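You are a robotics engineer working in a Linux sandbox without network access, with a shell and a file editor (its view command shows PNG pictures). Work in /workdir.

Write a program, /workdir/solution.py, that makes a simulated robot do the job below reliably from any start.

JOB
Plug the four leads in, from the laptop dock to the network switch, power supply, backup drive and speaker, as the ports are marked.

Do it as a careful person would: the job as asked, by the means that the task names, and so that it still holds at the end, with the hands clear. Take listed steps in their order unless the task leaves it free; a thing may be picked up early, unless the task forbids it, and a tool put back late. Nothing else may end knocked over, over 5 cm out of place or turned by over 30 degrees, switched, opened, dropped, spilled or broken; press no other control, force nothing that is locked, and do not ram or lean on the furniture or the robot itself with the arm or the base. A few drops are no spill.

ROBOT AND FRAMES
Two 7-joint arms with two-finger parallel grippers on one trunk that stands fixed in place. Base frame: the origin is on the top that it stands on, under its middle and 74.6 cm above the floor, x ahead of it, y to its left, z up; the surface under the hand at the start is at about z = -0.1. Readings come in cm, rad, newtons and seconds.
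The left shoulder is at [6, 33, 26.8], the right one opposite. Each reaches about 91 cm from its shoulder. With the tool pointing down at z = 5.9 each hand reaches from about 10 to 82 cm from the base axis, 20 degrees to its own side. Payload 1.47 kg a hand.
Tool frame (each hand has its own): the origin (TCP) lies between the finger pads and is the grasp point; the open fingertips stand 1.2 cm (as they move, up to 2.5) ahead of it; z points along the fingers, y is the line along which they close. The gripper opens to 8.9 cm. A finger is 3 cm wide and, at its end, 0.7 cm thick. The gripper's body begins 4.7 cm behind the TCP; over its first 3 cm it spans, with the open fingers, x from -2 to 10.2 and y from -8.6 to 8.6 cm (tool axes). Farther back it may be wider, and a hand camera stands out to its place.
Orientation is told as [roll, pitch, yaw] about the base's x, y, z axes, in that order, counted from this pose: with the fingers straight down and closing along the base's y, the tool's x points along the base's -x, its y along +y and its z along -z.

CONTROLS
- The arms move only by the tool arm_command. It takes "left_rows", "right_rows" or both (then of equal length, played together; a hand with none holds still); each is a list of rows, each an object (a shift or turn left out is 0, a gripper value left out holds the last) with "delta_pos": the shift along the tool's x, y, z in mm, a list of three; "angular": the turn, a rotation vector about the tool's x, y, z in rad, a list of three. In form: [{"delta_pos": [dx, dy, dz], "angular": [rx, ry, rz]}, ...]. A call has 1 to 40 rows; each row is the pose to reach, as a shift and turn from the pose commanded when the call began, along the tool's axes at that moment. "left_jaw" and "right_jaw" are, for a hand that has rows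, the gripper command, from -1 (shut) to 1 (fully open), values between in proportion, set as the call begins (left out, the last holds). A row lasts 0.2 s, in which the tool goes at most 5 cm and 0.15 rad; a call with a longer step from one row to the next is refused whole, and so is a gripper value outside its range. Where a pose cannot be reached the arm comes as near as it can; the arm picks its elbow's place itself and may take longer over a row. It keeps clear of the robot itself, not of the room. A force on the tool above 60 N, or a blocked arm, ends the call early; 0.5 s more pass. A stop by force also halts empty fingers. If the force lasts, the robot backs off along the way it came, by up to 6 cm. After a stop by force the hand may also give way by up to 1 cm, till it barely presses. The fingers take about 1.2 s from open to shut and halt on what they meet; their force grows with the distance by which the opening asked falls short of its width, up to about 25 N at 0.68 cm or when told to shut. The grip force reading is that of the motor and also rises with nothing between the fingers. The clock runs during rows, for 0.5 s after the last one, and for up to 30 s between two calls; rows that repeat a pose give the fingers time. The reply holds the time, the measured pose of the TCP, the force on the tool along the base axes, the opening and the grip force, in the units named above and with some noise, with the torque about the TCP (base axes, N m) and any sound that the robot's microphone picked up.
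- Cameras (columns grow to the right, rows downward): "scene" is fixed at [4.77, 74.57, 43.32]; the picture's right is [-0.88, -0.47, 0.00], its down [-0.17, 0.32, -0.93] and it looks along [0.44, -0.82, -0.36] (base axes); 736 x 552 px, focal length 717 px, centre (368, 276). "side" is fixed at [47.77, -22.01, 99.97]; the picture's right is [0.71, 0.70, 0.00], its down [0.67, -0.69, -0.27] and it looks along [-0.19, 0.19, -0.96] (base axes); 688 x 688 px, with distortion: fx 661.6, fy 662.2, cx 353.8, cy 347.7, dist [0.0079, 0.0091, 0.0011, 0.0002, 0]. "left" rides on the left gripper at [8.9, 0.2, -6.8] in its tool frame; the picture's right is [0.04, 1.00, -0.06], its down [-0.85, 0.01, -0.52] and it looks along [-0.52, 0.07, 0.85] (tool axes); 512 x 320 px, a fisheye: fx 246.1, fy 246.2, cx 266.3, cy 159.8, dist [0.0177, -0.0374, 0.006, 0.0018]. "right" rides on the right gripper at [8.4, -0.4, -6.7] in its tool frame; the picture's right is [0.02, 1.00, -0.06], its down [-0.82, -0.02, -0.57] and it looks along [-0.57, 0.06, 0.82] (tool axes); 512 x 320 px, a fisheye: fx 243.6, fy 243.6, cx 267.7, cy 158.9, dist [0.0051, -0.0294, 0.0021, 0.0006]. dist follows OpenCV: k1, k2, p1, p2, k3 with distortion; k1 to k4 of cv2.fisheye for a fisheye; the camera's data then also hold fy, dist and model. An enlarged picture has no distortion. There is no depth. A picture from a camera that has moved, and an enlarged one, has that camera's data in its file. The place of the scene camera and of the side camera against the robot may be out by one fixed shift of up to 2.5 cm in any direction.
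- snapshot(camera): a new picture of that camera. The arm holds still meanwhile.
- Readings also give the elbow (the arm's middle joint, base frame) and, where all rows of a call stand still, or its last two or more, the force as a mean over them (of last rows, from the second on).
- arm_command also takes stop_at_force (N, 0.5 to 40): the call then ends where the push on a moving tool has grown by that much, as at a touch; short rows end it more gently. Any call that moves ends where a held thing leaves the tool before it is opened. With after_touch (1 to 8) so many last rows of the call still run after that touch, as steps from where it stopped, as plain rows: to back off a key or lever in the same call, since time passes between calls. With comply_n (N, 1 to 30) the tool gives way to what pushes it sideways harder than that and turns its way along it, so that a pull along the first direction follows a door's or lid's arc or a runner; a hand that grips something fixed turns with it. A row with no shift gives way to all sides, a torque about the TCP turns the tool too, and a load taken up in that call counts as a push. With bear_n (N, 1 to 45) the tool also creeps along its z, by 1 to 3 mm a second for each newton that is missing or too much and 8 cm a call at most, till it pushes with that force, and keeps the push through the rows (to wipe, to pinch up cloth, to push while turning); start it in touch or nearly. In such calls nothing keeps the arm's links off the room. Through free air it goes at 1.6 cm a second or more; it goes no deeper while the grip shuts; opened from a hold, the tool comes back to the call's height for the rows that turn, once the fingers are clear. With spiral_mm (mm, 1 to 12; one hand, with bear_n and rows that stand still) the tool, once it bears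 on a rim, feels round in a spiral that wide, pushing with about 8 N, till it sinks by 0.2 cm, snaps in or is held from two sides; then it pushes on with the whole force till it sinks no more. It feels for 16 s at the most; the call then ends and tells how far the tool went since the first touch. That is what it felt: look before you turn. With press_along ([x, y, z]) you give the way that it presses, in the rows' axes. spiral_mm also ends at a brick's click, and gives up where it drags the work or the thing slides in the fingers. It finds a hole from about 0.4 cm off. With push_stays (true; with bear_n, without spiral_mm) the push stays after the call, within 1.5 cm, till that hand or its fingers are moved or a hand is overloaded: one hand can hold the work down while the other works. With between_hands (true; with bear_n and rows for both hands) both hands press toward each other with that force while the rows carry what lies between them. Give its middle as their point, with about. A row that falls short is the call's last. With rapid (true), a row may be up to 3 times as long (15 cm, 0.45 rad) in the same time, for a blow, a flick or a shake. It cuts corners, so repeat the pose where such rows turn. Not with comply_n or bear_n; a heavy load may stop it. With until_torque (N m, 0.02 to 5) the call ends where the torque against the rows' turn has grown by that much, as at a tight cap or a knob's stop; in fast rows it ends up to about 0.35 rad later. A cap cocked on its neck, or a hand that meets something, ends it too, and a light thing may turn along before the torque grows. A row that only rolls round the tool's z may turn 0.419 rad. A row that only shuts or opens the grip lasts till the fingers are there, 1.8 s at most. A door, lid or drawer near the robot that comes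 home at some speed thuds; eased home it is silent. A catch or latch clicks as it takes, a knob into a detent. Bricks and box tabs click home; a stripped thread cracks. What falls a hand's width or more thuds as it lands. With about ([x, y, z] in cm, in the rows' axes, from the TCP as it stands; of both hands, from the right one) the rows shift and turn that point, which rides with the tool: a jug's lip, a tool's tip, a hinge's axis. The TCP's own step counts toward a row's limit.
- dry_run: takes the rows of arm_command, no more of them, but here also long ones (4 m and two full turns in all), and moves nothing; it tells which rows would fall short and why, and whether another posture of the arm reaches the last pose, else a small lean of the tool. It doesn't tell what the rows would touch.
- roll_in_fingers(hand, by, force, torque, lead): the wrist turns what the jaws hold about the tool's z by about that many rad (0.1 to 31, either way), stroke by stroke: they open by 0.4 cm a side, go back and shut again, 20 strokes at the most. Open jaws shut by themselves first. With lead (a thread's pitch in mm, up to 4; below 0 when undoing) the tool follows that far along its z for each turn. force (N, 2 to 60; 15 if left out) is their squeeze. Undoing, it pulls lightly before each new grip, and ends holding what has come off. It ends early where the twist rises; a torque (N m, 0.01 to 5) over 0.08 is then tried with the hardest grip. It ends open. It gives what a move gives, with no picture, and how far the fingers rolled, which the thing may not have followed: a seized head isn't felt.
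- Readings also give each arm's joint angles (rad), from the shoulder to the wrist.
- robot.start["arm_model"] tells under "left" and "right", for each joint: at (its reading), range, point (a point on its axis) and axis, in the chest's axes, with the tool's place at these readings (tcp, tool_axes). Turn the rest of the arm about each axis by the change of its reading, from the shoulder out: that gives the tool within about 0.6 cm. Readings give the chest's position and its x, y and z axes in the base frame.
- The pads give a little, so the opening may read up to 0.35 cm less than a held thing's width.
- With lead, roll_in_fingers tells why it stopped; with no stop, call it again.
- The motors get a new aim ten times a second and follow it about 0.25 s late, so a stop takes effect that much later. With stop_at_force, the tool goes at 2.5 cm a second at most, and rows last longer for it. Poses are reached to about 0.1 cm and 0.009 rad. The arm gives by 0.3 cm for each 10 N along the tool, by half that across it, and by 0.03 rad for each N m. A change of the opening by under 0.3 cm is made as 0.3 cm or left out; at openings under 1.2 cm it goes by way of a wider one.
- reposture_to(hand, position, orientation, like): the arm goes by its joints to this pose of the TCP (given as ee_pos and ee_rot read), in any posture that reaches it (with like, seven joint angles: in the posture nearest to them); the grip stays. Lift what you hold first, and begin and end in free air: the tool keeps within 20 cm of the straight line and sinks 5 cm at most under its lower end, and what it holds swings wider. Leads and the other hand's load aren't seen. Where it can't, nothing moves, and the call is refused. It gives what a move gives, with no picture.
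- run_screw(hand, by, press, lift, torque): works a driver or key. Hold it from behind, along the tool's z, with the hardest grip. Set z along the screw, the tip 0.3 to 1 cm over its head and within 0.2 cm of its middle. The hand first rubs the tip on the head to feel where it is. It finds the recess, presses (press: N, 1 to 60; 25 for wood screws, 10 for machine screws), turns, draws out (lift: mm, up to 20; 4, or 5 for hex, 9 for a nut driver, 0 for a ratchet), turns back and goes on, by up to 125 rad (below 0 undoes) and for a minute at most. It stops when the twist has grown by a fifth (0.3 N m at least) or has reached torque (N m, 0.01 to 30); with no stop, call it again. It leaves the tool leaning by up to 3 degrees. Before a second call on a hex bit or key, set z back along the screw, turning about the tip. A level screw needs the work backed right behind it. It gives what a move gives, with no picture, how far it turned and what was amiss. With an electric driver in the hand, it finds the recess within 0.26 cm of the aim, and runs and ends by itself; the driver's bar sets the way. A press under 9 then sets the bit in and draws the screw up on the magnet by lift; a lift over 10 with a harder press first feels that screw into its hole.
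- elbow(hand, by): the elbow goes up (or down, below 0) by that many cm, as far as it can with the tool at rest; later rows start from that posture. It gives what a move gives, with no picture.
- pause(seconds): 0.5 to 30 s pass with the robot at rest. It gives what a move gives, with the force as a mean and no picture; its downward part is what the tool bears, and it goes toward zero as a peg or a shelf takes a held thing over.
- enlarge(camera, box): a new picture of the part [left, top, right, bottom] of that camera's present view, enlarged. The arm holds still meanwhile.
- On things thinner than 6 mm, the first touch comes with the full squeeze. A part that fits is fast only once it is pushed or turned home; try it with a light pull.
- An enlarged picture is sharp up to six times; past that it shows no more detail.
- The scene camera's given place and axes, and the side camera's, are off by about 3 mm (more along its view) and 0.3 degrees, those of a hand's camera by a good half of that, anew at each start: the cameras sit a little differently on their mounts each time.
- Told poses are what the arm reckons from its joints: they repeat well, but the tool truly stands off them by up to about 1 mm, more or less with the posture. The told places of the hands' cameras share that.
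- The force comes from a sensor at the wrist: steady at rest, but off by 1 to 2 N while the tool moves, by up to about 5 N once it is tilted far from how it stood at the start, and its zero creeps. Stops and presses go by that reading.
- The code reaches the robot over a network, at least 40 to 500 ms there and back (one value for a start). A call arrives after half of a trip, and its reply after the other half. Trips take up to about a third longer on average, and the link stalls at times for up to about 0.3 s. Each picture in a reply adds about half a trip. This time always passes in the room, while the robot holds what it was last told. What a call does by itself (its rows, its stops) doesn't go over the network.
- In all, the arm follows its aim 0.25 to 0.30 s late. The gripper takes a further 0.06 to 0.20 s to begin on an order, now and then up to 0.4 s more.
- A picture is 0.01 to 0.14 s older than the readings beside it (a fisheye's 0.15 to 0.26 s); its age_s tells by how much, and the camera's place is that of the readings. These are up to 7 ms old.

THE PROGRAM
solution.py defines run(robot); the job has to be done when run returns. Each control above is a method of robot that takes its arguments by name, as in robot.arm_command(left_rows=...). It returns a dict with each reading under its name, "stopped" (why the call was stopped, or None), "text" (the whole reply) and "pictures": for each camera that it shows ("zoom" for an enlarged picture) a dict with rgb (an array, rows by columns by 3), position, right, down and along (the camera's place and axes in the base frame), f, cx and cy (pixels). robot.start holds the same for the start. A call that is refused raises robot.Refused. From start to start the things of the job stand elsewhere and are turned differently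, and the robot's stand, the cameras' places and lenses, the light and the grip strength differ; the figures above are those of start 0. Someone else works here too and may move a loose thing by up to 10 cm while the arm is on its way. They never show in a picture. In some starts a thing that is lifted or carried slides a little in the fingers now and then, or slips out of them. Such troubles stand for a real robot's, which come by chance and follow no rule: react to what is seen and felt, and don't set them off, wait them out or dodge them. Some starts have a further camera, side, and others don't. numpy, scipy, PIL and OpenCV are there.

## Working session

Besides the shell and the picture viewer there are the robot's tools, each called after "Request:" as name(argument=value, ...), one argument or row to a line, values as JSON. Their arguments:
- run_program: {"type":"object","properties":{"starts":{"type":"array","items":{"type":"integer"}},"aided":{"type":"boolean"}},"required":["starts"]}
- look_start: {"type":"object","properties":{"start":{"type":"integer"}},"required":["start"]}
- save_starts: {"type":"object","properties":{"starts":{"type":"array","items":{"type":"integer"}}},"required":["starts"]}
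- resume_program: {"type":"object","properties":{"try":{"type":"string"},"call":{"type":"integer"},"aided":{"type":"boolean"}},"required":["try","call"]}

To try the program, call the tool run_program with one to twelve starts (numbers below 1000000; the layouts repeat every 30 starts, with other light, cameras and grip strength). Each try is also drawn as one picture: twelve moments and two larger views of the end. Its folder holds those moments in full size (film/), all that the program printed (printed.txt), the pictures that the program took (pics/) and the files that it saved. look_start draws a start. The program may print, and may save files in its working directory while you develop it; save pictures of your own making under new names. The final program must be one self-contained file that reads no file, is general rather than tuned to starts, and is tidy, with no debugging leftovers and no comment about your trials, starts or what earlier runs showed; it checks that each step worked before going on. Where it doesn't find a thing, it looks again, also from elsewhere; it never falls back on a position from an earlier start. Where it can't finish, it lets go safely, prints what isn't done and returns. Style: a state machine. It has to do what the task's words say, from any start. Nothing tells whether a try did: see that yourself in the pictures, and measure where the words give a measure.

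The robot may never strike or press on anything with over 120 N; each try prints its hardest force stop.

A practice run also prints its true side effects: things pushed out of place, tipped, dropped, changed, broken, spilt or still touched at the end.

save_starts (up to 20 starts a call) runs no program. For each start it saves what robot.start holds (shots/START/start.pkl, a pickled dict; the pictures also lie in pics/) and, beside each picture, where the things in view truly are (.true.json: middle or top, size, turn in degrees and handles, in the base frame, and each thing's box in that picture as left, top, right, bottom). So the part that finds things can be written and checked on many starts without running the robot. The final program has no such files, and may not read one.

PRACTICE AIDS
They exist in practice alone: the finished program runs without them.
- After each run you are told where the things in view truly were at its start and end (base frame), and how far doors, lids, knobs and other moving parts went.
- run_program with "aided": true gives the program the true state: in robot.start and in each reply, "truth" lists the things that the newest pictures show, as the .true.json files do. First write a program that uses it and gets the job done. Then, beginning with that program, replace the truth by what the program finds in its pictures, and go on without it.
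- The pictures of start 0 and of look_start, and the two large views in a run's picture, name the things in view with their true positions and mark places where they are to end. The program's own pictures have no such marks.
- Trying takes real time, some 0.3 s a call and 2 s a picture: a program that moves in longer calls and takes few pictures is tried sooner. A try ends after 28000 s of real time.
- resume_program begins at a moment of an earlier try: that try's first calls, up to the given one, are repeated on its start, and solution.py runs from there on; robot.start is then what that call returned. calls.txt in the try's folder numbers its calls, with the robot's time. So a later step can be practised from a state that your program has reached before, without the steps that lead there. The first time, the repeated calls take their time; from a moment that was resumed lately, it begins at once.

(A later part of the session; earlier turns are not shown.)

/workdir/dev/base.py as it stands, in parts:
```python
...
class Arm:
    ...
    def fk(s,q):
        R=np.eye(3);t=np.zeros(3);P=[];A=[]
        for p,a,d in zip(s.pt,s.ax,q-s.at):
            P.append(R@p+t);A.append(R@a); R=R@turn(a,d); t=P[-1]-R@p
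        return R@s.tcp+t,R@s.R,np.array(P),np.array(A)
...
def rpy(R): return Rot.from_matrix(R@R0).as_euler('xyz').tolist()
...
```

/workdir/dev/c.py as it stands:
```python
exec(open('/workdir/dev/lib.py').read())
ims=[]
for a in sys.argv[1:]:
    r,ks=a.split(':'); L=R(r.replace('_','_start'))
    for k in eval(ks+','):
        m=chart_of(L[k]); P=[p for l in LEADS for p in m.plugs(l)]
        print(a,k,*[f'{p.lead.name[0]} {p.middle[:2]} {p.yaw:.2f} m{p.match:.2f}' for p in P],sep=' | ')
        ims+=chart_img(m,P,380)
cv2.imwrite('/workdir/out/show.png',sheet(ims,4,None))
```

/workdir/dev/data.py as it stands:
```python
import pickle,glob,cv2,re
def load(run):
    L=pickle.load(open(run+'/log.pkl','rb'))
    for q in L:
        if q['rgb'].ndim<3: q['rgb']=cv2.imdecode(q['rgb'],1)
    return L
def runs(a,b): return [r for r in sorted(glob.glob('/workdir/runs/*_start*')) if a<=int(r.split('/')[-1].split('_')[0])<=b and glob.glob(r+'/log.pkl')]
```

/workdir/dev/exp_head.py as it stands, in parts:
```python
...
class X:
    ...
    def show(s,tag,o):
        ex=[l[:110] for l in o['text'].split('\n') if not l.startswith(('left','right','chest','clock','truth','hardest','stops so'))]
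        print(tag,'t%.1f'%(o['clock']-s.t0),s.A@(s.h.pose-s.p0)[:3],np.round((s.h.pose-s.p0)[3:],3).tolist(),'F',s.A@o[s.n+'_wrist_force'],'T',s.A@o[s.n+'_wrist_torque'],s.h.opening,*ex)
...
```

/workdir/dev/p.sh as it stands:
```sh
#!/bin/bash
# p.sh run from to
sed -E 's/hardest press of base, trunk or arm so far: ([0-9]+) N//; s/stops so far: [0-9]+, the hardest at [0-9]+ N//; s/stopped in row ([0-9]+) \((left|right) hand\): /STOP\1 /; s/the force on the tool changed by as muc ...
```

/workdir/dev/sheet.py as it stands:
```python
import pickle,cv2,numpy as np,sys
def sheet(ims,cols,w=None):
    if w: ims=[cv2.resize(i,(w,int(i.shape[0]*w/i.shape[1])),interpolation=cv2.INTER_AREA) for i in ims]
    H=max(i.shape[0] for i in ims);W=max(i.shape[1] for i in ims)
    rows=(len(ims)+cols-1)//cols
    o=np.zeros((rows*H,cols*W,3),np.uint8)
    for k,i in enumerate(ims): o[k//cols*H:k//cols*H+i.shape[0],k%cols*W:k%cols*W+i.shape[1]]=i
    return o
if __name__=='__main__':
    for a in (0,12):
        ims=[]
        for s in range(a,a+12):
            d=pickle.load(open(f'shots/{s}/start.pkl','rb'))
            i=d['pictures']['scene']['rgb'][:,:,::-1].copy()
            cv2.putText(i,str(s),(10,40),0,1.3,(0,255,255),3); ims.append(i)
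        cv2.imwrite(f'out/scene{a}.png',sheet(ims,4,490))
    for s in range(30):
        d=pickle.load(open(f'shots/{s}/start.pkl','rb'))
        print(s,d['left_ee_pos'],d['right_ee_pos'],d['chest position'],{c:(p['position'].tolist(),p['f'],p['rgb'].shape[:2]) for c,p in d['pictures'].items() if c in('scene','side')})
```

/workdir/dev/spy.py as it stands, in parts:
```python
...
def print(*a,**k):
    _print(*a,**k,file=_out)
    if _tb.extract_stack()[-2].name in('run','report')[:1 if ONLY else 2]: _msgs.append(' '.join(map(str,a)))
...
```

```bash
cd /workdir && cat > /tmp/b.py <<'E'
import sys,re,glob; sys.path.insert(0,'/workdir/dev')
from base import *
np.set_printoptions(precision=2,suppress=True,linewidth=200)
W=pickle.load(open('/tmp/walls.pkl','rb'))
for U in ([0.02, -0.87, 0.23, 2.45, 0.17, 1.56, -1.98],[-0.92, -0.77, 0.78, 2.32, 0.51, 1.44, -2.51],[-0.5,-0.8,0.55,2.38,.35,1.5,-2.3]):
  o_=[]
  for s in range(30):
    d=pickle.load(open(f'/workdir/shots/{s}/start.pkl','rb')); A=Arm(d,'right')
    yaw,o,side=W[s]; n=np.array([-np.sin(yaw),np.cos(yaw),0])
    def gap(q):
        P=A.fk(np.array(q))[2]; return ((P-o)@n-side+26.5)
    g=np.array([gap(q) for q in np.linspace(A.at,U,21)])
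    o_.append(min(g[:,2].min()-g[0,2],g[:,3].min()-g[0,3]))
  print(np.array(o_).round(1)); t,R,P,_=A.fk(np.array(U)); print(t,rpy(R))
E
python /tmp/b.py; cat dev/exp.sh dev/exp_head.py | head -40; head -12 runs/038_start177/calls.txt
```

```text
[ 0.  -1.  -1.4 -1.5 -1.2 -2.5 -0.3 -1.6 -3.  -2.5 -4.7 -1.4 -5.2 -3.2 -0.4 -0.5 -0.3  0.  -4.1 -2.8 -0.1 -0.6 -0.2 -1.  -0.2  0.  -4.  -0.7 -4.7 -2.6]
[ 27.84 -24.07  31.7 ] [-0.012438994805660686, -0.00020992920117635094, -0.9954510560887131]
[ 0.  -0.4 -0.6 -0.6 -0.1 -0.6  0.  -0.2 -0.9 -0.3 -3.  -0.2 -2.8 -0.5  0.   0.   0.   0.  -1.2 -0.8  0.   0.   0.  -0.4  0.   0.  -2.1  0.  -1.7 -0.4]
[ 39.13 -28.77  28.12] [-0.00262539763099523, -0.006675670965407221, -1.0048451731684076]
[ 0.  -0.5 -0.8 -0.8 -0.3 -1.1  0.  -0.5 -1.4 -0.8 -3.4 -0.4 -3.3 -1.1  0.   0.   0.   0.  -1.9 -1.2  0.  -0.   0.  -0.5  0.   0.  -2.4 -0.1 -2.5 -0.8]
[ 33.56 -25.4   30.  ] [-0.03235469370753491, -0.01876561666358123, -0.9681278911936455]
#!/bin/bash
cd /workdir; cat parts/p1_geometry.py parts/p4_hand.py dev/exp_head.py - > solution.py

np.set_printoptions(precision=2,suppress=True,linewidth=200)
class X:
    def __init__(s,robot,name,yaw=None):
        s.h=Hand.__new__(Hand); h=s.h; h.robot=robot; h.name=name; h.heard=''; h.note(robot.start); s.n=name
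        s.p0=h.pose.copy(); s.yaw=h.pose[5] if yaw is None else yaw; s.A=level_axes(s.yaw); s.t0=robot.start['clock']
    def show(s,tag,o):
        ex=[l[:110] for l in o['text'].split('\n') if not l.startswith(('left','right','chest','clock','truth','hardest','stops so'))]
        print(tag,'t%.1f'%(o['clock']-s.t0),s.A@(s.h.pose-s.p0)[:3],np.round((s.h.pose-s.p0)[3:],3).tolist(),'F',s.A@o[s.n+'_wrist_force'],'T',s.A@o[s.n+'_wrist_torque'],s.h.opening,*ex)
    def bear(s,f,rows=5,**k):
        h=s.h; s.show('bear%g'%f,h.command([h.pose]*rows,bear_n=f,press_along=(s.A[0]@tool_axes(h.pose)).tolist(),**k))
    def truth(s):
        o=s.h.robot.snapshot(camera=s.n); T=o['truth']; T=T['things'] if isinstance(T,dict) else T
        for t in T:
            if 'plug' in t['name'] and np.linalg.norm(np.array(t['centre'])-s.h.pose[:3])<4.2: print('   truth',{k:v for k,v in t.items() if k not in('name','box','size','handles')},s.h.pose)
1 5.4 s reposture_to
2 7.2 s reposture_to
3 12.6 s reposture_to
4 13.9 s arm_command
5 13.9 s enlarge
6 14.1 s enlarge
7 19.3 s reposture_to
8 20.5 s arm_command
9 20.5 s enlarge
10 20.6 s enlarge
11 21.7 s arm_command
12 23.8 s arm_command
```

```bash
cd /workdir && dev/p.sh 038_174 | grep -n -E "did not|STOP.*(60|force above|blocked)|72 N" | head; n=$(dev/p.sh 038_174 | grep -n "did not get over" | head -1 | cut -d: -f1); dev/p.sh 038_174 $((n-32)) $((n+6)); n=$(dev/p.sh 038_174 | grep -n "did not get to" | head -1 | cut -d: -f1); dev/p.sh 038_174 $((n-16)) $((n+6))
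```

```text
88: 72 r [ 47.5 -29.85 16.35] [ 0.04 -0.09 -0.32] [-13.4 -1.8 -1.9] 2.32 E-16 J1.9,-1.2 STOP4 the force on the tool passed its limit at 72 N (the readings are from after the stop)
89:pick: the hand did not get over the lead
403:carry: the drive plug did not get to its port
 52 r [-2.22 0.01 -0.09] [ 0. -0. 0.01] [-0.21 -0.3 0.5 ] 1.2 g8 E-7 J1.5,-1.3
 53 r [-2.2 -0.02 0.03] [-0. 0. 0.02] [ 0.1 -0.1 0.4] 1.2 E-7 J1.5,-1.3
== enter_port call 53 t 94 pic 25 sound laptop dock
 54 r [-0.93 -0.01 0.02] [-0. 0. 0.02] [0.71 0.39 0. ] 1.2 g3.5 E-8 J1.4,-1.3 STOP15 touch
 55 r [-0.46 0.02 0.05] [0. 0.01 0.02] [-8.93 -1.43 2.4 ] 1.2 b10.0 E-8 J1.4,-1.3
== push_home call 55 t 100 pic 25 sound laptop dock
 56 r [-0.3 0.03 0.09] [-0. 0.02 0.02] [-17.86 -3.05 2.7 ] 1.2 b18.0 E-8 J1.4,-1.4
 57 r [0.11 0.03 0.08] [-0. 0.03 0.02] [-25.78 -3.7 4.6 ] 1.2 b26.0 E-8 J1.3,-1.4 heard: snap
 58 r [0.23 0.04 0.03] [-0. 0.04 0.02] [0.8 0.18 0. ] 1.2 g3.5 E-9 J1.3,-1.4 STOP5 touch
 59 r [0.23 0.04 0.02] [-0. 0.04 0.02] [-0.11 -0.3 0.3 ] 2.37 E-9 J1.3,-1.4
 60 r [0.18 0.03 5.09] [-0. 0.04 0.02] [ 0.2 -0. 0.3] 2.37 E-9 J1.3,-1.5
== check_seat call 60 t 109 pic 25 sound laptop dock
 61 r [52.26 -2.32 13.66] [-0. 0. 0.03] [0. 0. 0.4] 8.83 E-13 J0.8,-1.6
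 seat sound 0.0
== take_stock call 62 t 112 pic 26 sound laptop dock
== find_plug call 62 t 112 pic 26
 63 r [ 38.56 -29.76 24.62] [ 0. -0. 0.02] [ 0.1 -0.2 0.4] 8.83 E-17 J2.0,-1.4
 pic | 26 | s [ 45.31 -29.23] -0.31 m0.85
 pic | 27 | s [ 45.33 -29.23] -0.32 m0.88
== gauge_port call 65 t 115 pic 28 sound speaker
 67 r [ 46.38 -33.72 12.97] [-0. -0.17 0.02] [ 0. -0.3 0.3] 8.83 E-20 J2.1,-1.0
 gauge ('sound', array([ -0.18, -33.63, 2.97]), 0.98)
== check_below call 68 t 119 pic 29 sound speaker
 pic | 29
 pic | 29
 pic | 29
== sight_plug call 69 t 119 pic 30 sound speaker
 70 r [ 48.21 -30.42 17.08] [-0. 0. -0.32] [ 0. -0.1 0.5] 8.83 E-17 J1.8,-1.4
 pic | 30 | s [ 45.24 -29.28] -0.32 m0.89
 clutter 0.00
== pick call 71 t 123 pic 31 sound speaker
 72 r [ 47.5 -29.85 16.35] [ 0.04 -0.09 -0.32] [-13.4 -1.8 -1.9] 2.32 E-16 J1.9,-1.2 STOP4 the force on the tool passed its limit at 72 N (the readings are from after the stop)
pick: the hand did not get over the lead
== recover call 72 t 126 pic 31 sound speaker
 73 r [ 47.97 -29.77 18.5 ] [ 0.04 -0.09 -0.32] [-0.1 -0.3 0.3] 2.53 E-17 J1.9,-1.3
== take_stock call 73 t 127 pic 31 sound speaker
== find_plug call 73 t 127 pic 31
 74 r [ 38.71 -29.95 24.79] [0. 0. 0.01] [0.1 0. 0.3] 8.88 E-17 J2.0,-1.4
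 pic | 31 | s [ 45.34 -29.23] -0.30 m0.86
 gauge ('drive', array([-0.05, -6.6 , 3.02]), 0.97)
== check_below call 298 t 560 pic 93 drive laptop dock
== sight_plug call 298 t 560 pic 93 drive laptop dock
 299 r [46.79 -6.01 11.17] [ 0. -0.01 -0.12] [0.1 0. 0.4] 8.83 E-10 J1.5,-1.3
 pic | 93 | d [42.15 -5.18] -0.13 m0.92
 clutter 0.12
== pick call 300 t 563 pic 94 drive laptop dock
 301 r [41.63 -5.18 5.91] [-0. 0. -0.12] [0.4 0.2 0.4] 2.64 E-8 J1.7,-1.2
 302 r [41.65 -5.17 5.93] [-0. 0. -0.12] [0.3 0.3 0.4] 2.64 E-8 J1.7,-1.2
 303 r [41.62 -5.11 2.84] [-0. 0. -0.12] [ 0. -0.2 0.4] 2.64 g7.0 E-8 J1.7,-1.1
 304 r [41.59 -5.07 2.11] [ 0. -0.01 -0.13] [ 0. -0.1 0.8] 2.64 g3.5 E-8 J1.8,-1.1 STOP11 touch
 305 r [41.59 -5.07 2.11] [ 0. -0.01 -0.13] [-0.1 -0.2 0.7] 2.64 E-8 J1.8,-1.1
 306 r [41.6 -5.06 2.22] [ 0. -0.01 -0.13] [ 0.1 -0.1 0.7] 1.73 E-8 J1.8,-1.1
 touch [-0.27 -0.26 -0.27 -0.29 -0.29 -0.29 -0.29 -0.27 -0.31]
== carry call 306 t 577 pic 94 drive laptop dock
 307 r [-4.89 1.36 2. ] [ 0. -0.01 -0.12] [-0.01 -0.3 0.1 ] 0.0 g8 E-8 J1.7,-1.2 STOP7 the held thing left the tool
carry: the drive plug did not get to its port
== recover call 307 t 580 pic 94 drive laptop dock
 308 r [42.09 -5.21 6.66] [ 0. -0.01 -0.12] [0. 0.1 0.3] 1.2 E-8 J1.7,-1.2
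 309 r [42.05 -5.22 11.72] [ 0. -0.01 -0.12] [ 0.2 -0.1 0.3] 1.2 E-9 J1.7,-1.3
== take_stock call 309 t 584 pic 94 drive laptop dock
== find_plug call 309 t 584 pic 94
 310 r [ 38.52 -10.94 24.72] [0. 0. 0.02] [ 0.1 -0.1 0.3] 8.88 E-14 J1.7,-1.4
```

```bash
cd /workdir && dev/p.sh 038_174 96 122; grep desk -A3 runs/038_start174/trace.txt | head -5; sed -n 68,76p runs/038_start174/calls.txt; grep "^ *72 r" runs/038_start174/trace.txt; python -c "
import cv2,numpy as np,sys
sys.path.insert(0,'dev')
from sheet import sheet
import data
L=data.load('runs/038_start174')
ims=[cv2.imread(f'runs/038_start174/pics/000_{c}.png') for c in('scene','right')]+[L[k]['rgb'][:,:,::-1] for k in(26,28)]
cv2.imwrite('out/show.png',sheet(ims,2,600))"
```

```text
 pic | 32 | s [ 45.36 -29.23] -0.32 m0.88
== gauge_port call 76 t 130 pic 33 sound speaker
 78 r [ 46.39 -33.76 12.91] [ 0.01 -0.17 0.02] [-0.3 -0.2 0.6] 8.88 E-20 J2.1,-1.0
 gauge ('sound', array([ -0.18, -33.61, 2.95]), 0.98)
== check_below call 79 t 134 pic 34 sound speaker
 pic | 34
 pic | 34
 pic | 34
== sight_plug call 80 t 134 pic 35 sound speaker
 81 r [ 48.21 -30.48 17.11] [-0. -0. -0.32] [ 0. -0.2 0.4] 8.88 E-18 J1.8,-1.3
 pic | 35 | s [ 45.28 -29.22] -0.32 m0.88
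 clutter 0.00
== free_plug call 82 t 138 pic 36 sound speaker
 83 r [ 44.64 -28.16 23.31] [-0. 0. 0.02] [-0.2 -0.4 0.4] 8.88 E-18 J1.8,-1.4
 pic | 36 | s [ 45.3 -29.23] -0.31 m0.87
 87 r [ 38.29 -27.84 5.84] [ 0.01 -0. -0.04] [-0.3 -0.1 0.3] 1.41 E-16 J2.3,-0.9
 88 r [ 38.3 -27.83 5.86] [ 0.01 -0. -0.04] [-0.1 -0.3 0.3] 1.41 E-16 J2.3,-0.9
 89 r [ 38.14 -27.86 2.86] [-0. 0. -0.05] [-0.2 -0.3 0.3] 1.41 g7.0 E-16 J2.3,-0.9
 90 r [ 38.14 -27.85 2.16] [ 0. -0. -0.04] [-0.4 -0.3 0.7] 1.41 g3.5 E-16 J2.3,-0.8 STOP11 touch
 91 r [ 38.2 -27.81 2.17] [ 0. -0.01 -0.04] [-0.2 -0.3 0.3] 1.41 E-16 J2.3,-0.8
 92 r [ 38.19 -27.81 2.17] [ 0. -0.01 -0.04] [-0.3 -0.5 0.3] 0.32 E-16 J2.3,-0.8
 93 r [ 33.13 -31.73 2.58] [-0. 0. 0.01] [-0.2 -0.3 0.3] 0.32 g8 E-19 J2.5,-0.7
 94 r [ 33.14 -31.73 2.58] [-0. 0. 0.01] [-0.2 -0.2 0.2] 1.52 E-19 J2.5,-0.7
 95 r [ 33.11 -31.73 7.58] [-0. 0. 0.02] [-0.2 0. 0.3] 1.52 E-18 J2.5,-0.9
== take_stock call 95 t 166 pic 37 sound speaker
== find_plug call 95 t 166 pic 37
 96 r [ 38.86 -29.98 24.76] [0. 0. 0.02] [-0.1 -0.2 0.2] 8.83 E-17 J2.0,-1.4
  desk -0.17173473930381356 0.019401563354468764 [48.97  0.16 -0.17] [[  0.03  -0.12   0.03  -0.13  -0.05  -0.03  -0.    -0.15]
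 [  2.19  33.44   6.56  18.93  -6.56 -19.07  -2.19 -33.53]
 [  3.     3.     3.     3.     3.     3.     3.     3.  ]
 [  0.98   0.94   0.97   0.9    0.98   0.98   0.97   0.94]]
68 119.0 s enlarge
69 119.9 s enlarge
70 122.9 s arm_command
71 123.1 s enlarge
72 126.0 s arm_command
73 127.3 s arm_command
74 130.2 s arm_command
75 130.4 s enlarge
76 131.1 s enlarge
    72 r [ 47.5  -29.85  16.35] [ 0.04 -0.09 -0.32] [-13.4  -1.8  -1.9] 2.32  E-16 J1.9,-1.2 stopped in row 4 (right hand): the force on the tool passed its limit at 72 N (the readings are from after the stop); the commanded pose is now the me
```

View /workdir/out/show.png

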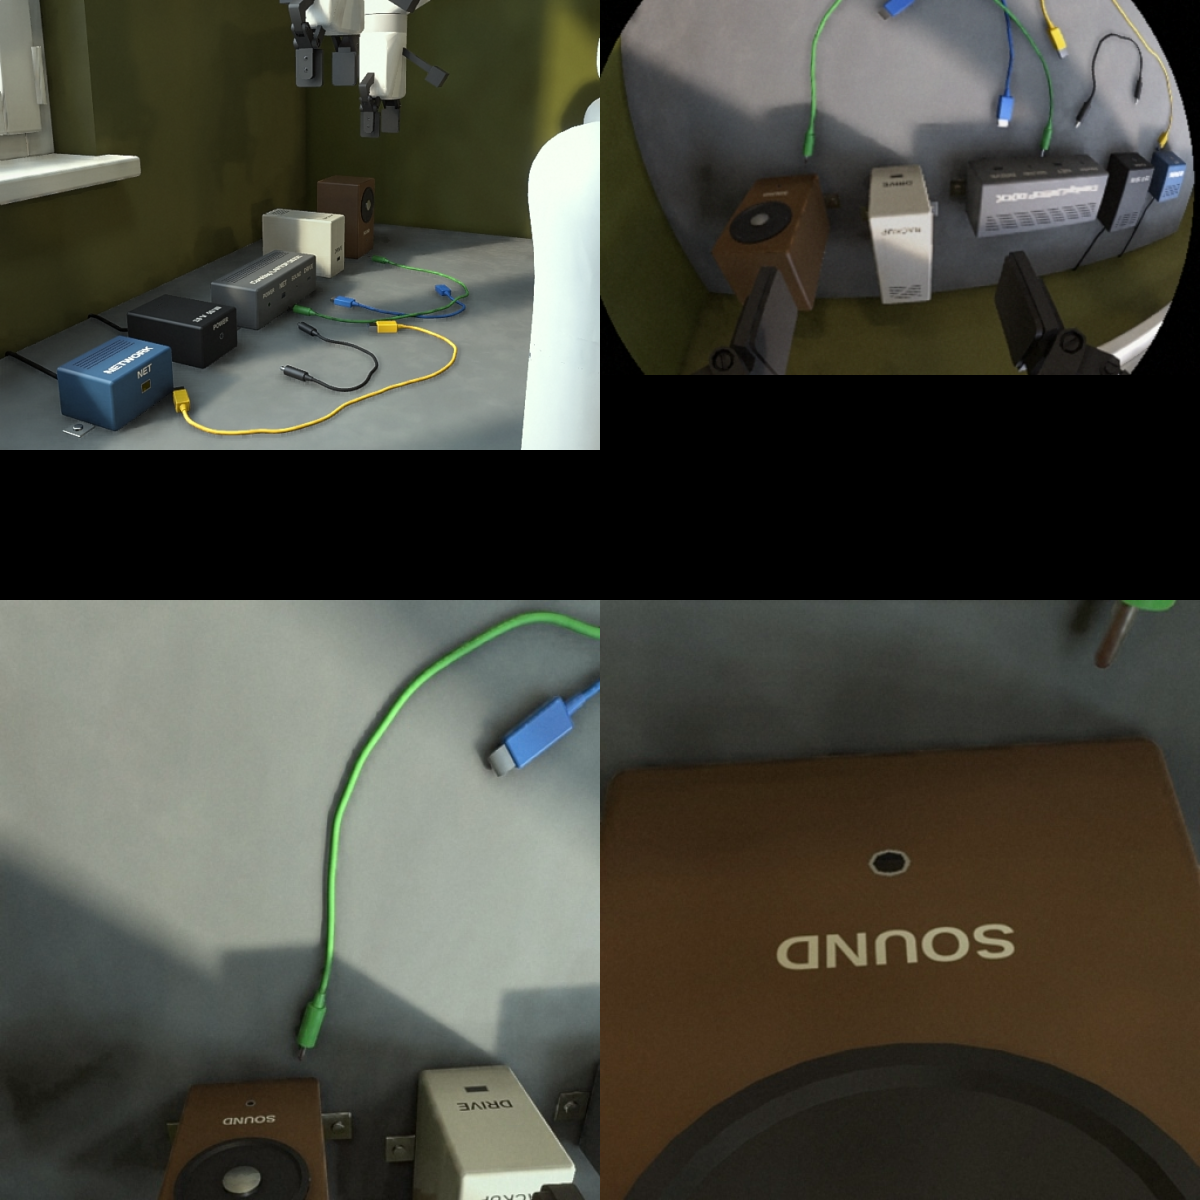

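```bash
cd /workdir; dev/p.sh 038_175 | grep -E "^==|^[a-z_]+:|pic \|.*\| |seat|clutter" | grep -v -E "take_stock|recover|check_below|carry|enter_port|push_home" | cut -c1-150 | tail -n +40 | head -120; python dev/holds.py 038_175
```

```text
== sight_plug call 189 t 291 pic 73 network network switch
 pic | 73 | n [28.67 24.72] 0.30 m0.75
 clutter 0.00
== pick call 191 t 294 pic 74 network network switch
== check_seat call 205 t 328 pic 74 network network switch
 seat network -0.08
== find_plug call 207 t 331 pic 75
 pic | 75 | p [37.4 8.03] 1.10 m0.95 | p [35.1 20.85] 0.45 m0.93
 pic | 76 | p [37.44 8.06] 1.11 m0.97
 pic | 77 | p [35.14 20.84] 0.38 m0.97
== gauge_port call 211 t 334 pic 78 power laptop dock
== sight_plug call 215 t 340 pic 80 power laptop dock
 pic | 80 | p [37.59 8.14] 1.11 m0.97
 clutter 0.00
== pick call 217 t 343 pic 81 power laptop dock
== check_seat call 232 t 384 pic 81 power laptop dock
 seat power 0.0
== find_plug call 234 t 386 pic 82
 pic | 82 | p [35.14 20.55] 0.60 m0.92 | p [32.39 8.44] -1.37 m0.67
 pic | 83 | p [35.23 20.66] 0.59 m0.94
 pic | 84 | p [32.31 8.98] -1.42 m0.60
== gauge_port call 238 t 389 pic 85 power power supply
== sight_plug call 242 t 394 pic 87 power power supply
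 pic | 87 | p [35.37 20.73] 0.56 m0.97
 clutter 0.00
== pick call 244 t 397 pic 88 power power supply
== check_seat call 259 t 437 pic 88 power power supply
 seat power -0.04
== find_plug call 261 t 440 pic 89
 pic | 89 | d [ 45.28 -19.24] 0.12 m0.93 | d [ 52.92 -25.33] 0.43 m0.65
 pic | 90 | d [ 45.24 -19.21] 0.11 m0.91
 pic | 91 | d [ 52.9 -25.21] 0.49 m0.58
== gauge_port call 266 t 445 pic 92 drive backup drive
== sight_plug call 270 t 450 pic 94 drive backup drive
 pic | 94 | d [ 45.34 -19.22] 0.12 m0.92
 clutter 0.00
== pick call 272 t 452 pic 95 drive backup drive
== check_seat call 289 t 497 pic 95 drive backup drive
 seat drive 0.0
== find_plug call 291 t 499 pic 96
 pic | 96 | d [ 53.68 -26.28] 1.14 m0.72
 pic | 97 | d [ 53.81 -26.13] 1.09 m0.65
 pic | 98 | d [ 53.83 -26.21] 1.07 m0.91
 pic | 99 | d [ 53.84 -26.15] 1.09 m0.90
== gauge_port call 297 t 505 pic 100 drive laptop dock
== free_plug call 297 t 505 pic 100 drive laptop dock
 pic | 100 | d [ 54. -26.16] 1.09 m0.93
free_plug: the drive lead caught on the way
== find_plug call 311 t 549 pic 101
 pic | 101 | d [ 50.41 -24.65] 1.24 m0.62
 pic | 102 | d [ 50.54 -24.48] 1.22 m0.57
 pic | 103 | d [ 50.55 -24.68] 1.20 m0.78
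 pic | 104 | d [ 50.57 -24.51] 1.24 m0.70
 pic | 106 | d [ 50.68 -24.56] 1.22 m0.94
 pic | 107 | d [ 50.67 -24.52] 1.22 m0.92
== gauge_port call 322 t 562 pic 108 drive laptop dock
== free_plug call 322 t 562 pic 108 drive laptop dock
 pic | 108 | d [ 50.61 -24.52] 1.23 m0.91
free_plug: the drive lead caught on the way
== find_plug call 337 t 606 pic 109
 pic | 109 | d [ 49.91 -24.28] 0.93 m0.61
 pic | 110 | d [ 50. -24.18] 0.94 m0.61
 pic | 111 | d [ 50.08 -24.3 ] 0.90 m0.74
 pic | 112 | d [ 50.05 -24.24] 0.94 m0.72
 pic | 114 | d [ 50.16 -24.3 ] 0.90 m0.87
 pic | 115 | d [ 50.19 -24.18] 0.92 m0.85
== gauge_port call 348 t 618 pic 116 drive laptop dock
== free_plug call 348 t 618 pic 116 drive laptop dock
 pic | 116 | d [ 50.15 -24.22] 0.92 m0.92
== find_plug call 362 t 656 pic 117
 pic | 117 | d [ 40.62 -15.8 ] -0.03 m0.84
 pic | 118 | d [ 40.66 -15.78] -0.03 m0.81
== gauge_port call 365 t 659 pic 119 drive laptop dock
 pic | 120 | s [44.31 -6.68] 0.05 m0.84
== find_plug call 369 t 663 pic 121
 pic | 121 | s [44.23 -6.7 ] 0.05 m0.87
 pic | 122 | s [44.27 -6.67] 0.04 m0.86
== gauge_port call 372 t 666 pic 123 sound laptop dock
== sight_plug call 376 t 670 pic 125 sound laptop dock
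 pic | 125 | s [44.37 -6.66] 0.04 m0.88
 clutter 0.00
== pick call 378 t 673 pic 126 sound laptop dock
== check_seat call 392 t 704 pic 126 sound laptop dock
 seat sound -0.04
== find_plug call 394 t 707 pic 127
 pic | 127 | s [ 50.33 -36.78] 0.02 m0.87
 pic | 128 | s [ 50.31 -36.75] 0.03 m0.84
== gauge_port call 397 t 710 pic 129 sound speaker
== sight_plug call 401 t 713 pic 131 sound speaker
 pic | 131 | s [ 50.44 -36.75] 0.03 m0.84
 clutter 0.00
== pick call 403 t 716 pic 132 sound speaker
== check_seat call 416 t 746 pic 132 sound speaker
 seat sound 0.52
== regrip call 418 t 749 pic 133 sound speaker
== find_plug call 431 t 775 pic 133
 pic | 133 | d [ 40.6 -15.78] -0.03 m0.84
 pic | 134 | d [ 40.6 -15.78] -0.02 m0.82
== gauge_port call 434 t 778 pic 135 drive laptop dock
== sight_plug call 437 t 782 pic 136 drive laptop dock
 pic | 136 | d [ 40.71 -15.77] -0.04 m0.82
 clutter 0.00
== pick call 439 t 785 pic 137 drive laptop dock
pick: the fingers came down on something
== find_plug call 444 t 797 pic 137
 pic | 137 | d [ 40.57 -16.16] -0.02 m0.82
 pic | 138 | d [ 40.6 -16.16] -0.06 m0.82
== gauge_port call 447 t 800 pic 139 drive laptop dock
== sight_plug call 450 t 804 pic 140 drive laptop dock
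 pic | 140 | d [ 40.7 -16.21] -0.06 m0.82
 clutter 0.00
== free_plug call 452 t 806 pic 141 drive laptop dock
 pic | 141 | d [ 40.61 -16.19] -0.05 m0.82
== find_plug call 465 t 833 pic 142
 pic | 142 | d [ 36.23 -16.6 ] 1.05 m0.85
 pic | 143 | d [ 36.26 -16.52] 1.05 m0.84
== gauge_port call 468 t 836 pic 144 drive laptop dock
== sight_plug call 471 t 840 pic 145 drive laptop dock
 pic | 145 | d [ 36.3 -16.58] 1.03 m0.87
 clutter 0.01
```

View /workdir/out/show.png

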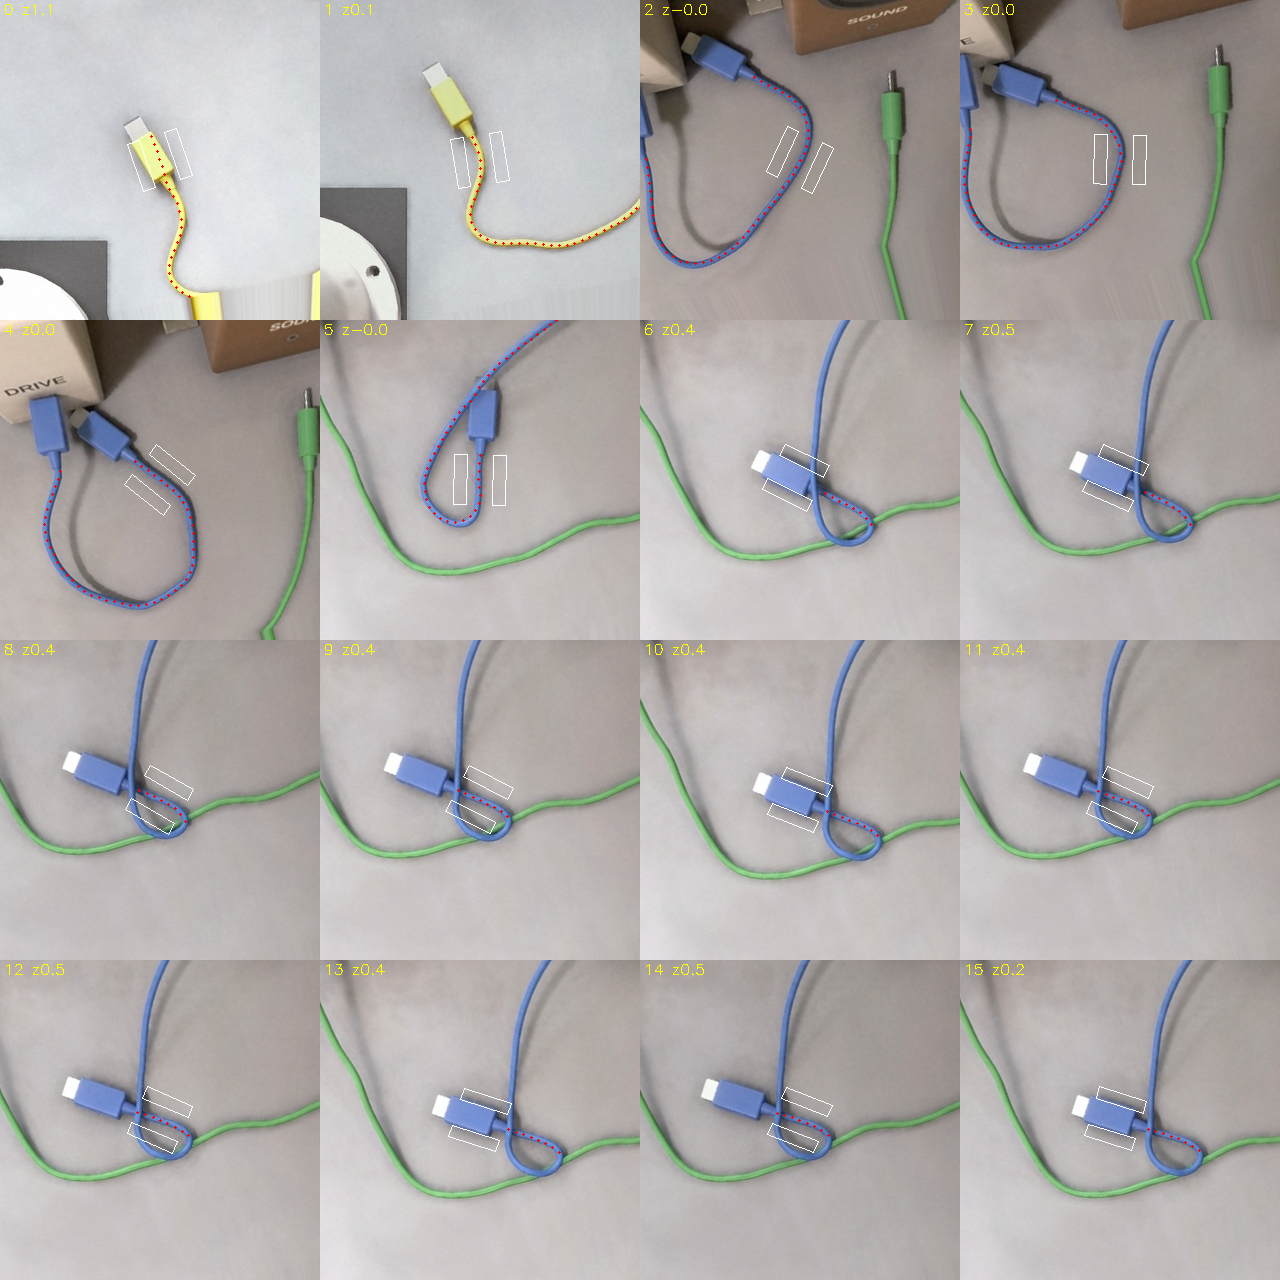

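```bash
cd /workdir && dev/p.sh 038_175 | grep -B4 -A3 -E "caught on the way|did not get round" | cut -c1-150; echo; dev/p.sh 038_175 | grep -E "^==|^[a-z_]+:|pic \|.*\| |seat|clutter" | grep -v -E "take_stock|recover|check_below|carry|enter_port|push_home" | cut -c1-150 | head -40
```

```text
== regrip call 50 t 86 pic 19 network laptop dock
 dry right hand would fall short: row 1, 2 (row 1: the arm would meet the other arm; short by 4.5 cm and 0.122 rad; another posture of the arm reaches
 52 r [45.32 -1.01 8.16] [ 0. -0. 0.24] [0.4 0.2 0. ] 8.88 E-9 J1.4,-1.3
 dry left hand would fall short: row 1, 2 (row 1: the arm would meet the other arm; short by 20.0 cm and 0.157 rad; no clear posture reaches the last 
regrip: the hand did not get round the network plug
== recover call 53 t 87 pic 19 network laptop dock
 54 l [33.85 11.94 22.61] [ 0.02 -0.09 0.09] [ 0.4 0.1 -0.2] 8.88 
== take_stock call 54 t 88 pic 19 network laptop dock
--
 305 r [ 47.72 -31.16 2.32] [ 0. 0. -0.43] [0.1 1.2 0.2] 1.37 g3.5 E-19 J1.9,-1.0 STOP12 touch
 306 r [ 47.72 -31.16 2.32] [ 0. 0. -0.43] [-0.1 1.1 -0.1] 1.37 E-19 J1.9,-1.0
 307 r [ 47.69 -31.14 2.45] [ 0. -0.01 -0.43] [ 0.2 1. -0.4] 0.31 E-19 J1.9,-1.0
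 308 r [ 36.46 -19.18 4.52] [-0. -0.01 0.22] [ 3.9 -0.5 -0.8] 0.31 g8 E-17 J2.3,-0.8 STOP40 touch
free_plug: the drive lead caught on the way
== recover call 308 t 535 pic 101 drive laptop dock
 309 r [ 47.52 -31.14 2.56] [-0. 0.01 -0.42] [-0.3 1.4 1.4] 0.31 g6 E-19 J1.9,-1.0 STOP28 touch
 310 r [ 47.52 -31.14 2.55] [-0. 0.01 -0.42] [ 0. 1. -0.5] 1.51 E-19 J1.9,-1.0
--
 331 r [ 46.05 -30.71 2.36] [-0. -0.01 -0.02] [ 0.1 0.8 -0.8] 1.44 E-20 J2.0,-0.9
 332 r [ 46.05 -30.71 2.36] [-0. -0.01 -0.02] [ 0.1 0.8 -0.7] 0.31 E-20 J2.0,-0.9
 333 r [ 36.58 -16.97 4.52] [-0.01 -0.01 0.23] [ 6. -3.1 -0.4] 0.31 g8 E-15 J2.2,-0.8
 334 r [ 36.45 -16.86 3.86] [-0.01 -0.02 0.23] [ 4.2 -2.1 -0.3] 0.31 g8 E-15 J2.2,-0.8 STOP8 touch
free_plug: the drive lead caught on the way
== recover call 334 t 591 pic 109 drive laptop dock
 335 r [ 45.87 -30.54 2.41] [-0. 0. -0.01] [ 0.2 0.8 -0.5] 0.31 g6 E-19 J2.0,-0.9
 336 r [ 45.87 -30.54 2.42] [-0. 0. -0.01] [ 0.3 0.8 -0.5] 1.51 E-19 J2.0,-0.9

== get_ready call 0 t 0 pic 0
== read_ports call 10 t 20 pic 4
== find_plug call 24 t 35 pic 13
 pic | 13 | n [ 36.51 -10.05] 0.63 m0.96
 pic | 14 | n [ 36.53 -10.04] 0.65 m0.94
== gauge_port call 27 t 39 pic 15 network laptop dock
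 pic | 16 | s [44.25 -6.67] 0.05 m0.84
== sight_plug call 32 t 45 pic 17 network laptop dock
 pic | 17 | n [36.54 -9.84] 0.65 m0.94
 clutter 0.11
== pick call 34 t 49 pic 18 network laptop dock
== check_seat call 48 t 84 pic 18 network laptop dock
 seat network 0.28
== regrip call 50 t 86 pic 19 network laptop dock
regrip: the hand did not get round the network plug
== find_plug call 54 t 88 pic 19
== follow_cord call 85 t 131 pic 33 network network switch
== free_plug call 94 t 144 pic 37 network network switch
 pic | 37 | n [19.03 23.28] 0.54 m0.91
free_plug: the fingers came down on something
== find_plug call 102 t 158 pic 38
 pic | 42 | n [19.02 23.25] 0.54 m0.92
 pic | 43 | n [18.97 23.25] 0.55 m0.87
== gauge_port call 113 t 174 pic 44 network network switch
== free_plug call 116 t 178 pic 44 network network switch
 pic | 44 | n [18.98 23.25] 0.55 m0.87
== find_plug call 132 t 211 pic 45
 pic | 45 | n [28.69 24.65] 0.29 m0.92
 pic | 50 | n [28.57 24.61] 0.30 m0.86
 pic | 51 | n [28.6 24.62] 0.31 m0.80
== gauge_port call 144 t 227 pic 52 network network switch
== sight_plug call 148 t 231 pic 54 network network switch
sight_plug: the network plug is not where it was seen
== find_plug call 151 t 235 pic 55
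 pic | 55 | n [28.67 24.64] 0.29 m0.93
 pic | 56 | n [28.63 24.66] 0.31 m0.83
 pic | 60 | n [28.59 24.56] 0.30 m0.86
 pic | 61 | n [28.62 24.6 ] 0.31 m0.80
== gauge_port call 184 t 286 pic 71 network network switch
== sight_plug call 189 t 291 pic 73 network network switch
```

```bash
cd /workdir && dev/p.sh 038_176 | grep -E "^==|^[a-z_]+:|pic \|.*\| |seat|clutter" | grep -v -E "take_stock|recover|check_below|carry|enter_port|push_home|gauge_port" | cut -c1-120 | head -64
```

```text
== get_ready call 0 t 0 pic 0
== read_ports call 10 t 22 pic 4
== find_plug call 28 t 42 pic 16
 pic | 16 | n [37.37 19.29] -0.52 m0.86
 pic | 17 | n [37.42 19.36] -0.50 m0.79
== sight_plug call 35 t 51 pic 20 network laptop dock
 pic | 20 | n [37.46 19.39] -0.49 m0.89
 clutter 0.01
== pick call 37 t 55 pic 21 network laptop dock
== check_seat call 51 t 90 pic 21 network laptop dock
 seat network -0.08
== find_plug call 53 t 93 pic 22
 pic | 22 | n [29.32 51.11] -0.17 m0.79
 pic | 23 | n [29.39 51.12] -0.17 m0.76
== sight_plug call 60 t 100 pic 26 network network switch
sight_plug: the network plug is not where it was seen
== find_plug call 63 t 104 pic 27
 pic | 27 | n [29.28 51.14] -0.16 m0.80
 pic | 28 | n [29.38 51.13] -0.16 m0.78
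 pic | 32 | n [29.29 51.12] -0.17 m0.75
 pic | 33 | n [29.35 51.11] -0.17 m0.72
 pic | 41 | n [29.32 51.14] -0.18 m0.92
== sight_plug call 98 t 155 pic 46 network network switch
sight_plug: the network plug is not where it was seen
== find_plug call 101 t 160 pic 47
 pic | 47 | n [29.29 51.12] -0.16 m0.80
 pic | 48 | n [29.39 51.12] -0.16 m0.78
 pic | 52 | n [29.29 51.12] -0.17 m0.75
 pic | 53 | n [29.36 51.13] -0.17 m0.72
 pic | 61 | n [29.35 51.06] -0.18 m0.91
== sight_plug call 136 t 210 pic 66 network network switch
sight_plug: the network plug is not where it was seen
== find_plug call 139 t 214 pic 67
 pic | 67 | n [29.32 51.13] -0.16 m0.81
 pic | 68 | n [29.4 51.12] -0.17 m0.78
 pic | 72 | n [29.27 51.13] -0.17 m0.75
 pic | 73 | n [29.38 51.14] -0.17 m0.72
 pic | 81 | n [29.33 51.06] -0.18 m0.91
== follow_cord call 170 t 261 pic 84 network network switch
== free_plug call 178 t 272 pic 88 network network switch
 pic | 88 | n [29.25 51.07] -0.18 m0.81
free_plug: the fingers came down on something
== find_plug call 186 t 285 pic 89
 pic | 89 | n [29.29 51.11] -0.15 m0.78
 pic | 90 | n [29.39 51.11] -0.15 m0.76
 pic | 94 | n [29.29 51.12] -0.15 m0.75
 pic | 95 | n [29.37 51.13] -0.16 m0.73
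 pic | 103 | n [29.36 51.04] -0.15 m0.91
== follow_cord call 217 t 333 pic 106 network network switch
== free_plug call 225 t 343 pic 110 network network switch
 pic | 110 | n [29.31 51.1 ] -0.17 m0.81
free_plug: the fingers came down on something
== find_plug call 233 t 356 pic 111
 pic | 111 | n [29.3 51.13] -0.15 m0.79
 pic | 112 | n [29.24 51.14] -0.14 m0.76
 pic | 116 | n [29.3 51.12] -0.15 m0.75
 pic | 117 | n [29.38 51.13] -0.15 m0.72
 pic | 125 | n [29.33 51.11] -0.15 m0.91
== follow_cord call 264 t 404 pic 128 network network switch
== free_plug call 272 t 415 pic 132 network network switch
 pic | 132 | n [29.31 51.1 ] -0.16 m0.81
== find_plug call 285 t 442 pic 133
 pic | 133 | n [31.22 46.99] 0.00 m0.80
 pic | 134 | n [31.35 47.05] 0.01 m0.76
```

```bash
cd /workdir && dev/p.sh 038_176 | grep -B3 "sound plug is not" | cut -c1-120; python dev/c.py 038_176:23,26 038_175:19,54,73,50
```

```text
== sight_plug call 566 t 965 pic 218 sound laptop dock
 567 l [34.71 11.79 10.84] [-0. 0. 0.09] [-0.3 0.3 0.3] 8.88 
 pic | 218
sight_plug: the sound plug is not where it was seen
--
== sight_plug call 614 t 1054 pic 236 sound laptop dock
 615 l [34.82 11.82 10.79] [ 0. -0.01 0.09] [0. 0.2 0. ] 8.88 
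 pic | 236
sight_plug: the sound plug is not where it was seen
038_176:23,26 | 23 | n [29.38 51.12] -0.17 m0.74
038_176:23,26 | 26
038_175:19,54,73,50 | 19 | p [35.06 20.96] 0.42 m0.96
038_175:19,54,73,50 | 54 | n [28.67 24.72] 0.30 m0.66 | p [34.88 21.13] 0.38 m0.76
038_175:19,54,73,50 | 73 | n [28.67 24.72] 0.30 m0.72 | p [34.98 21.08] 0.34 m0.79
038_175:19,54,73,50 | 50 | n [28.56 24.59] 0.29 m0.82 | p [34.95 20.97] 0.38 m0.95 | p [37.28  8.17] 1.11 m0.90
```

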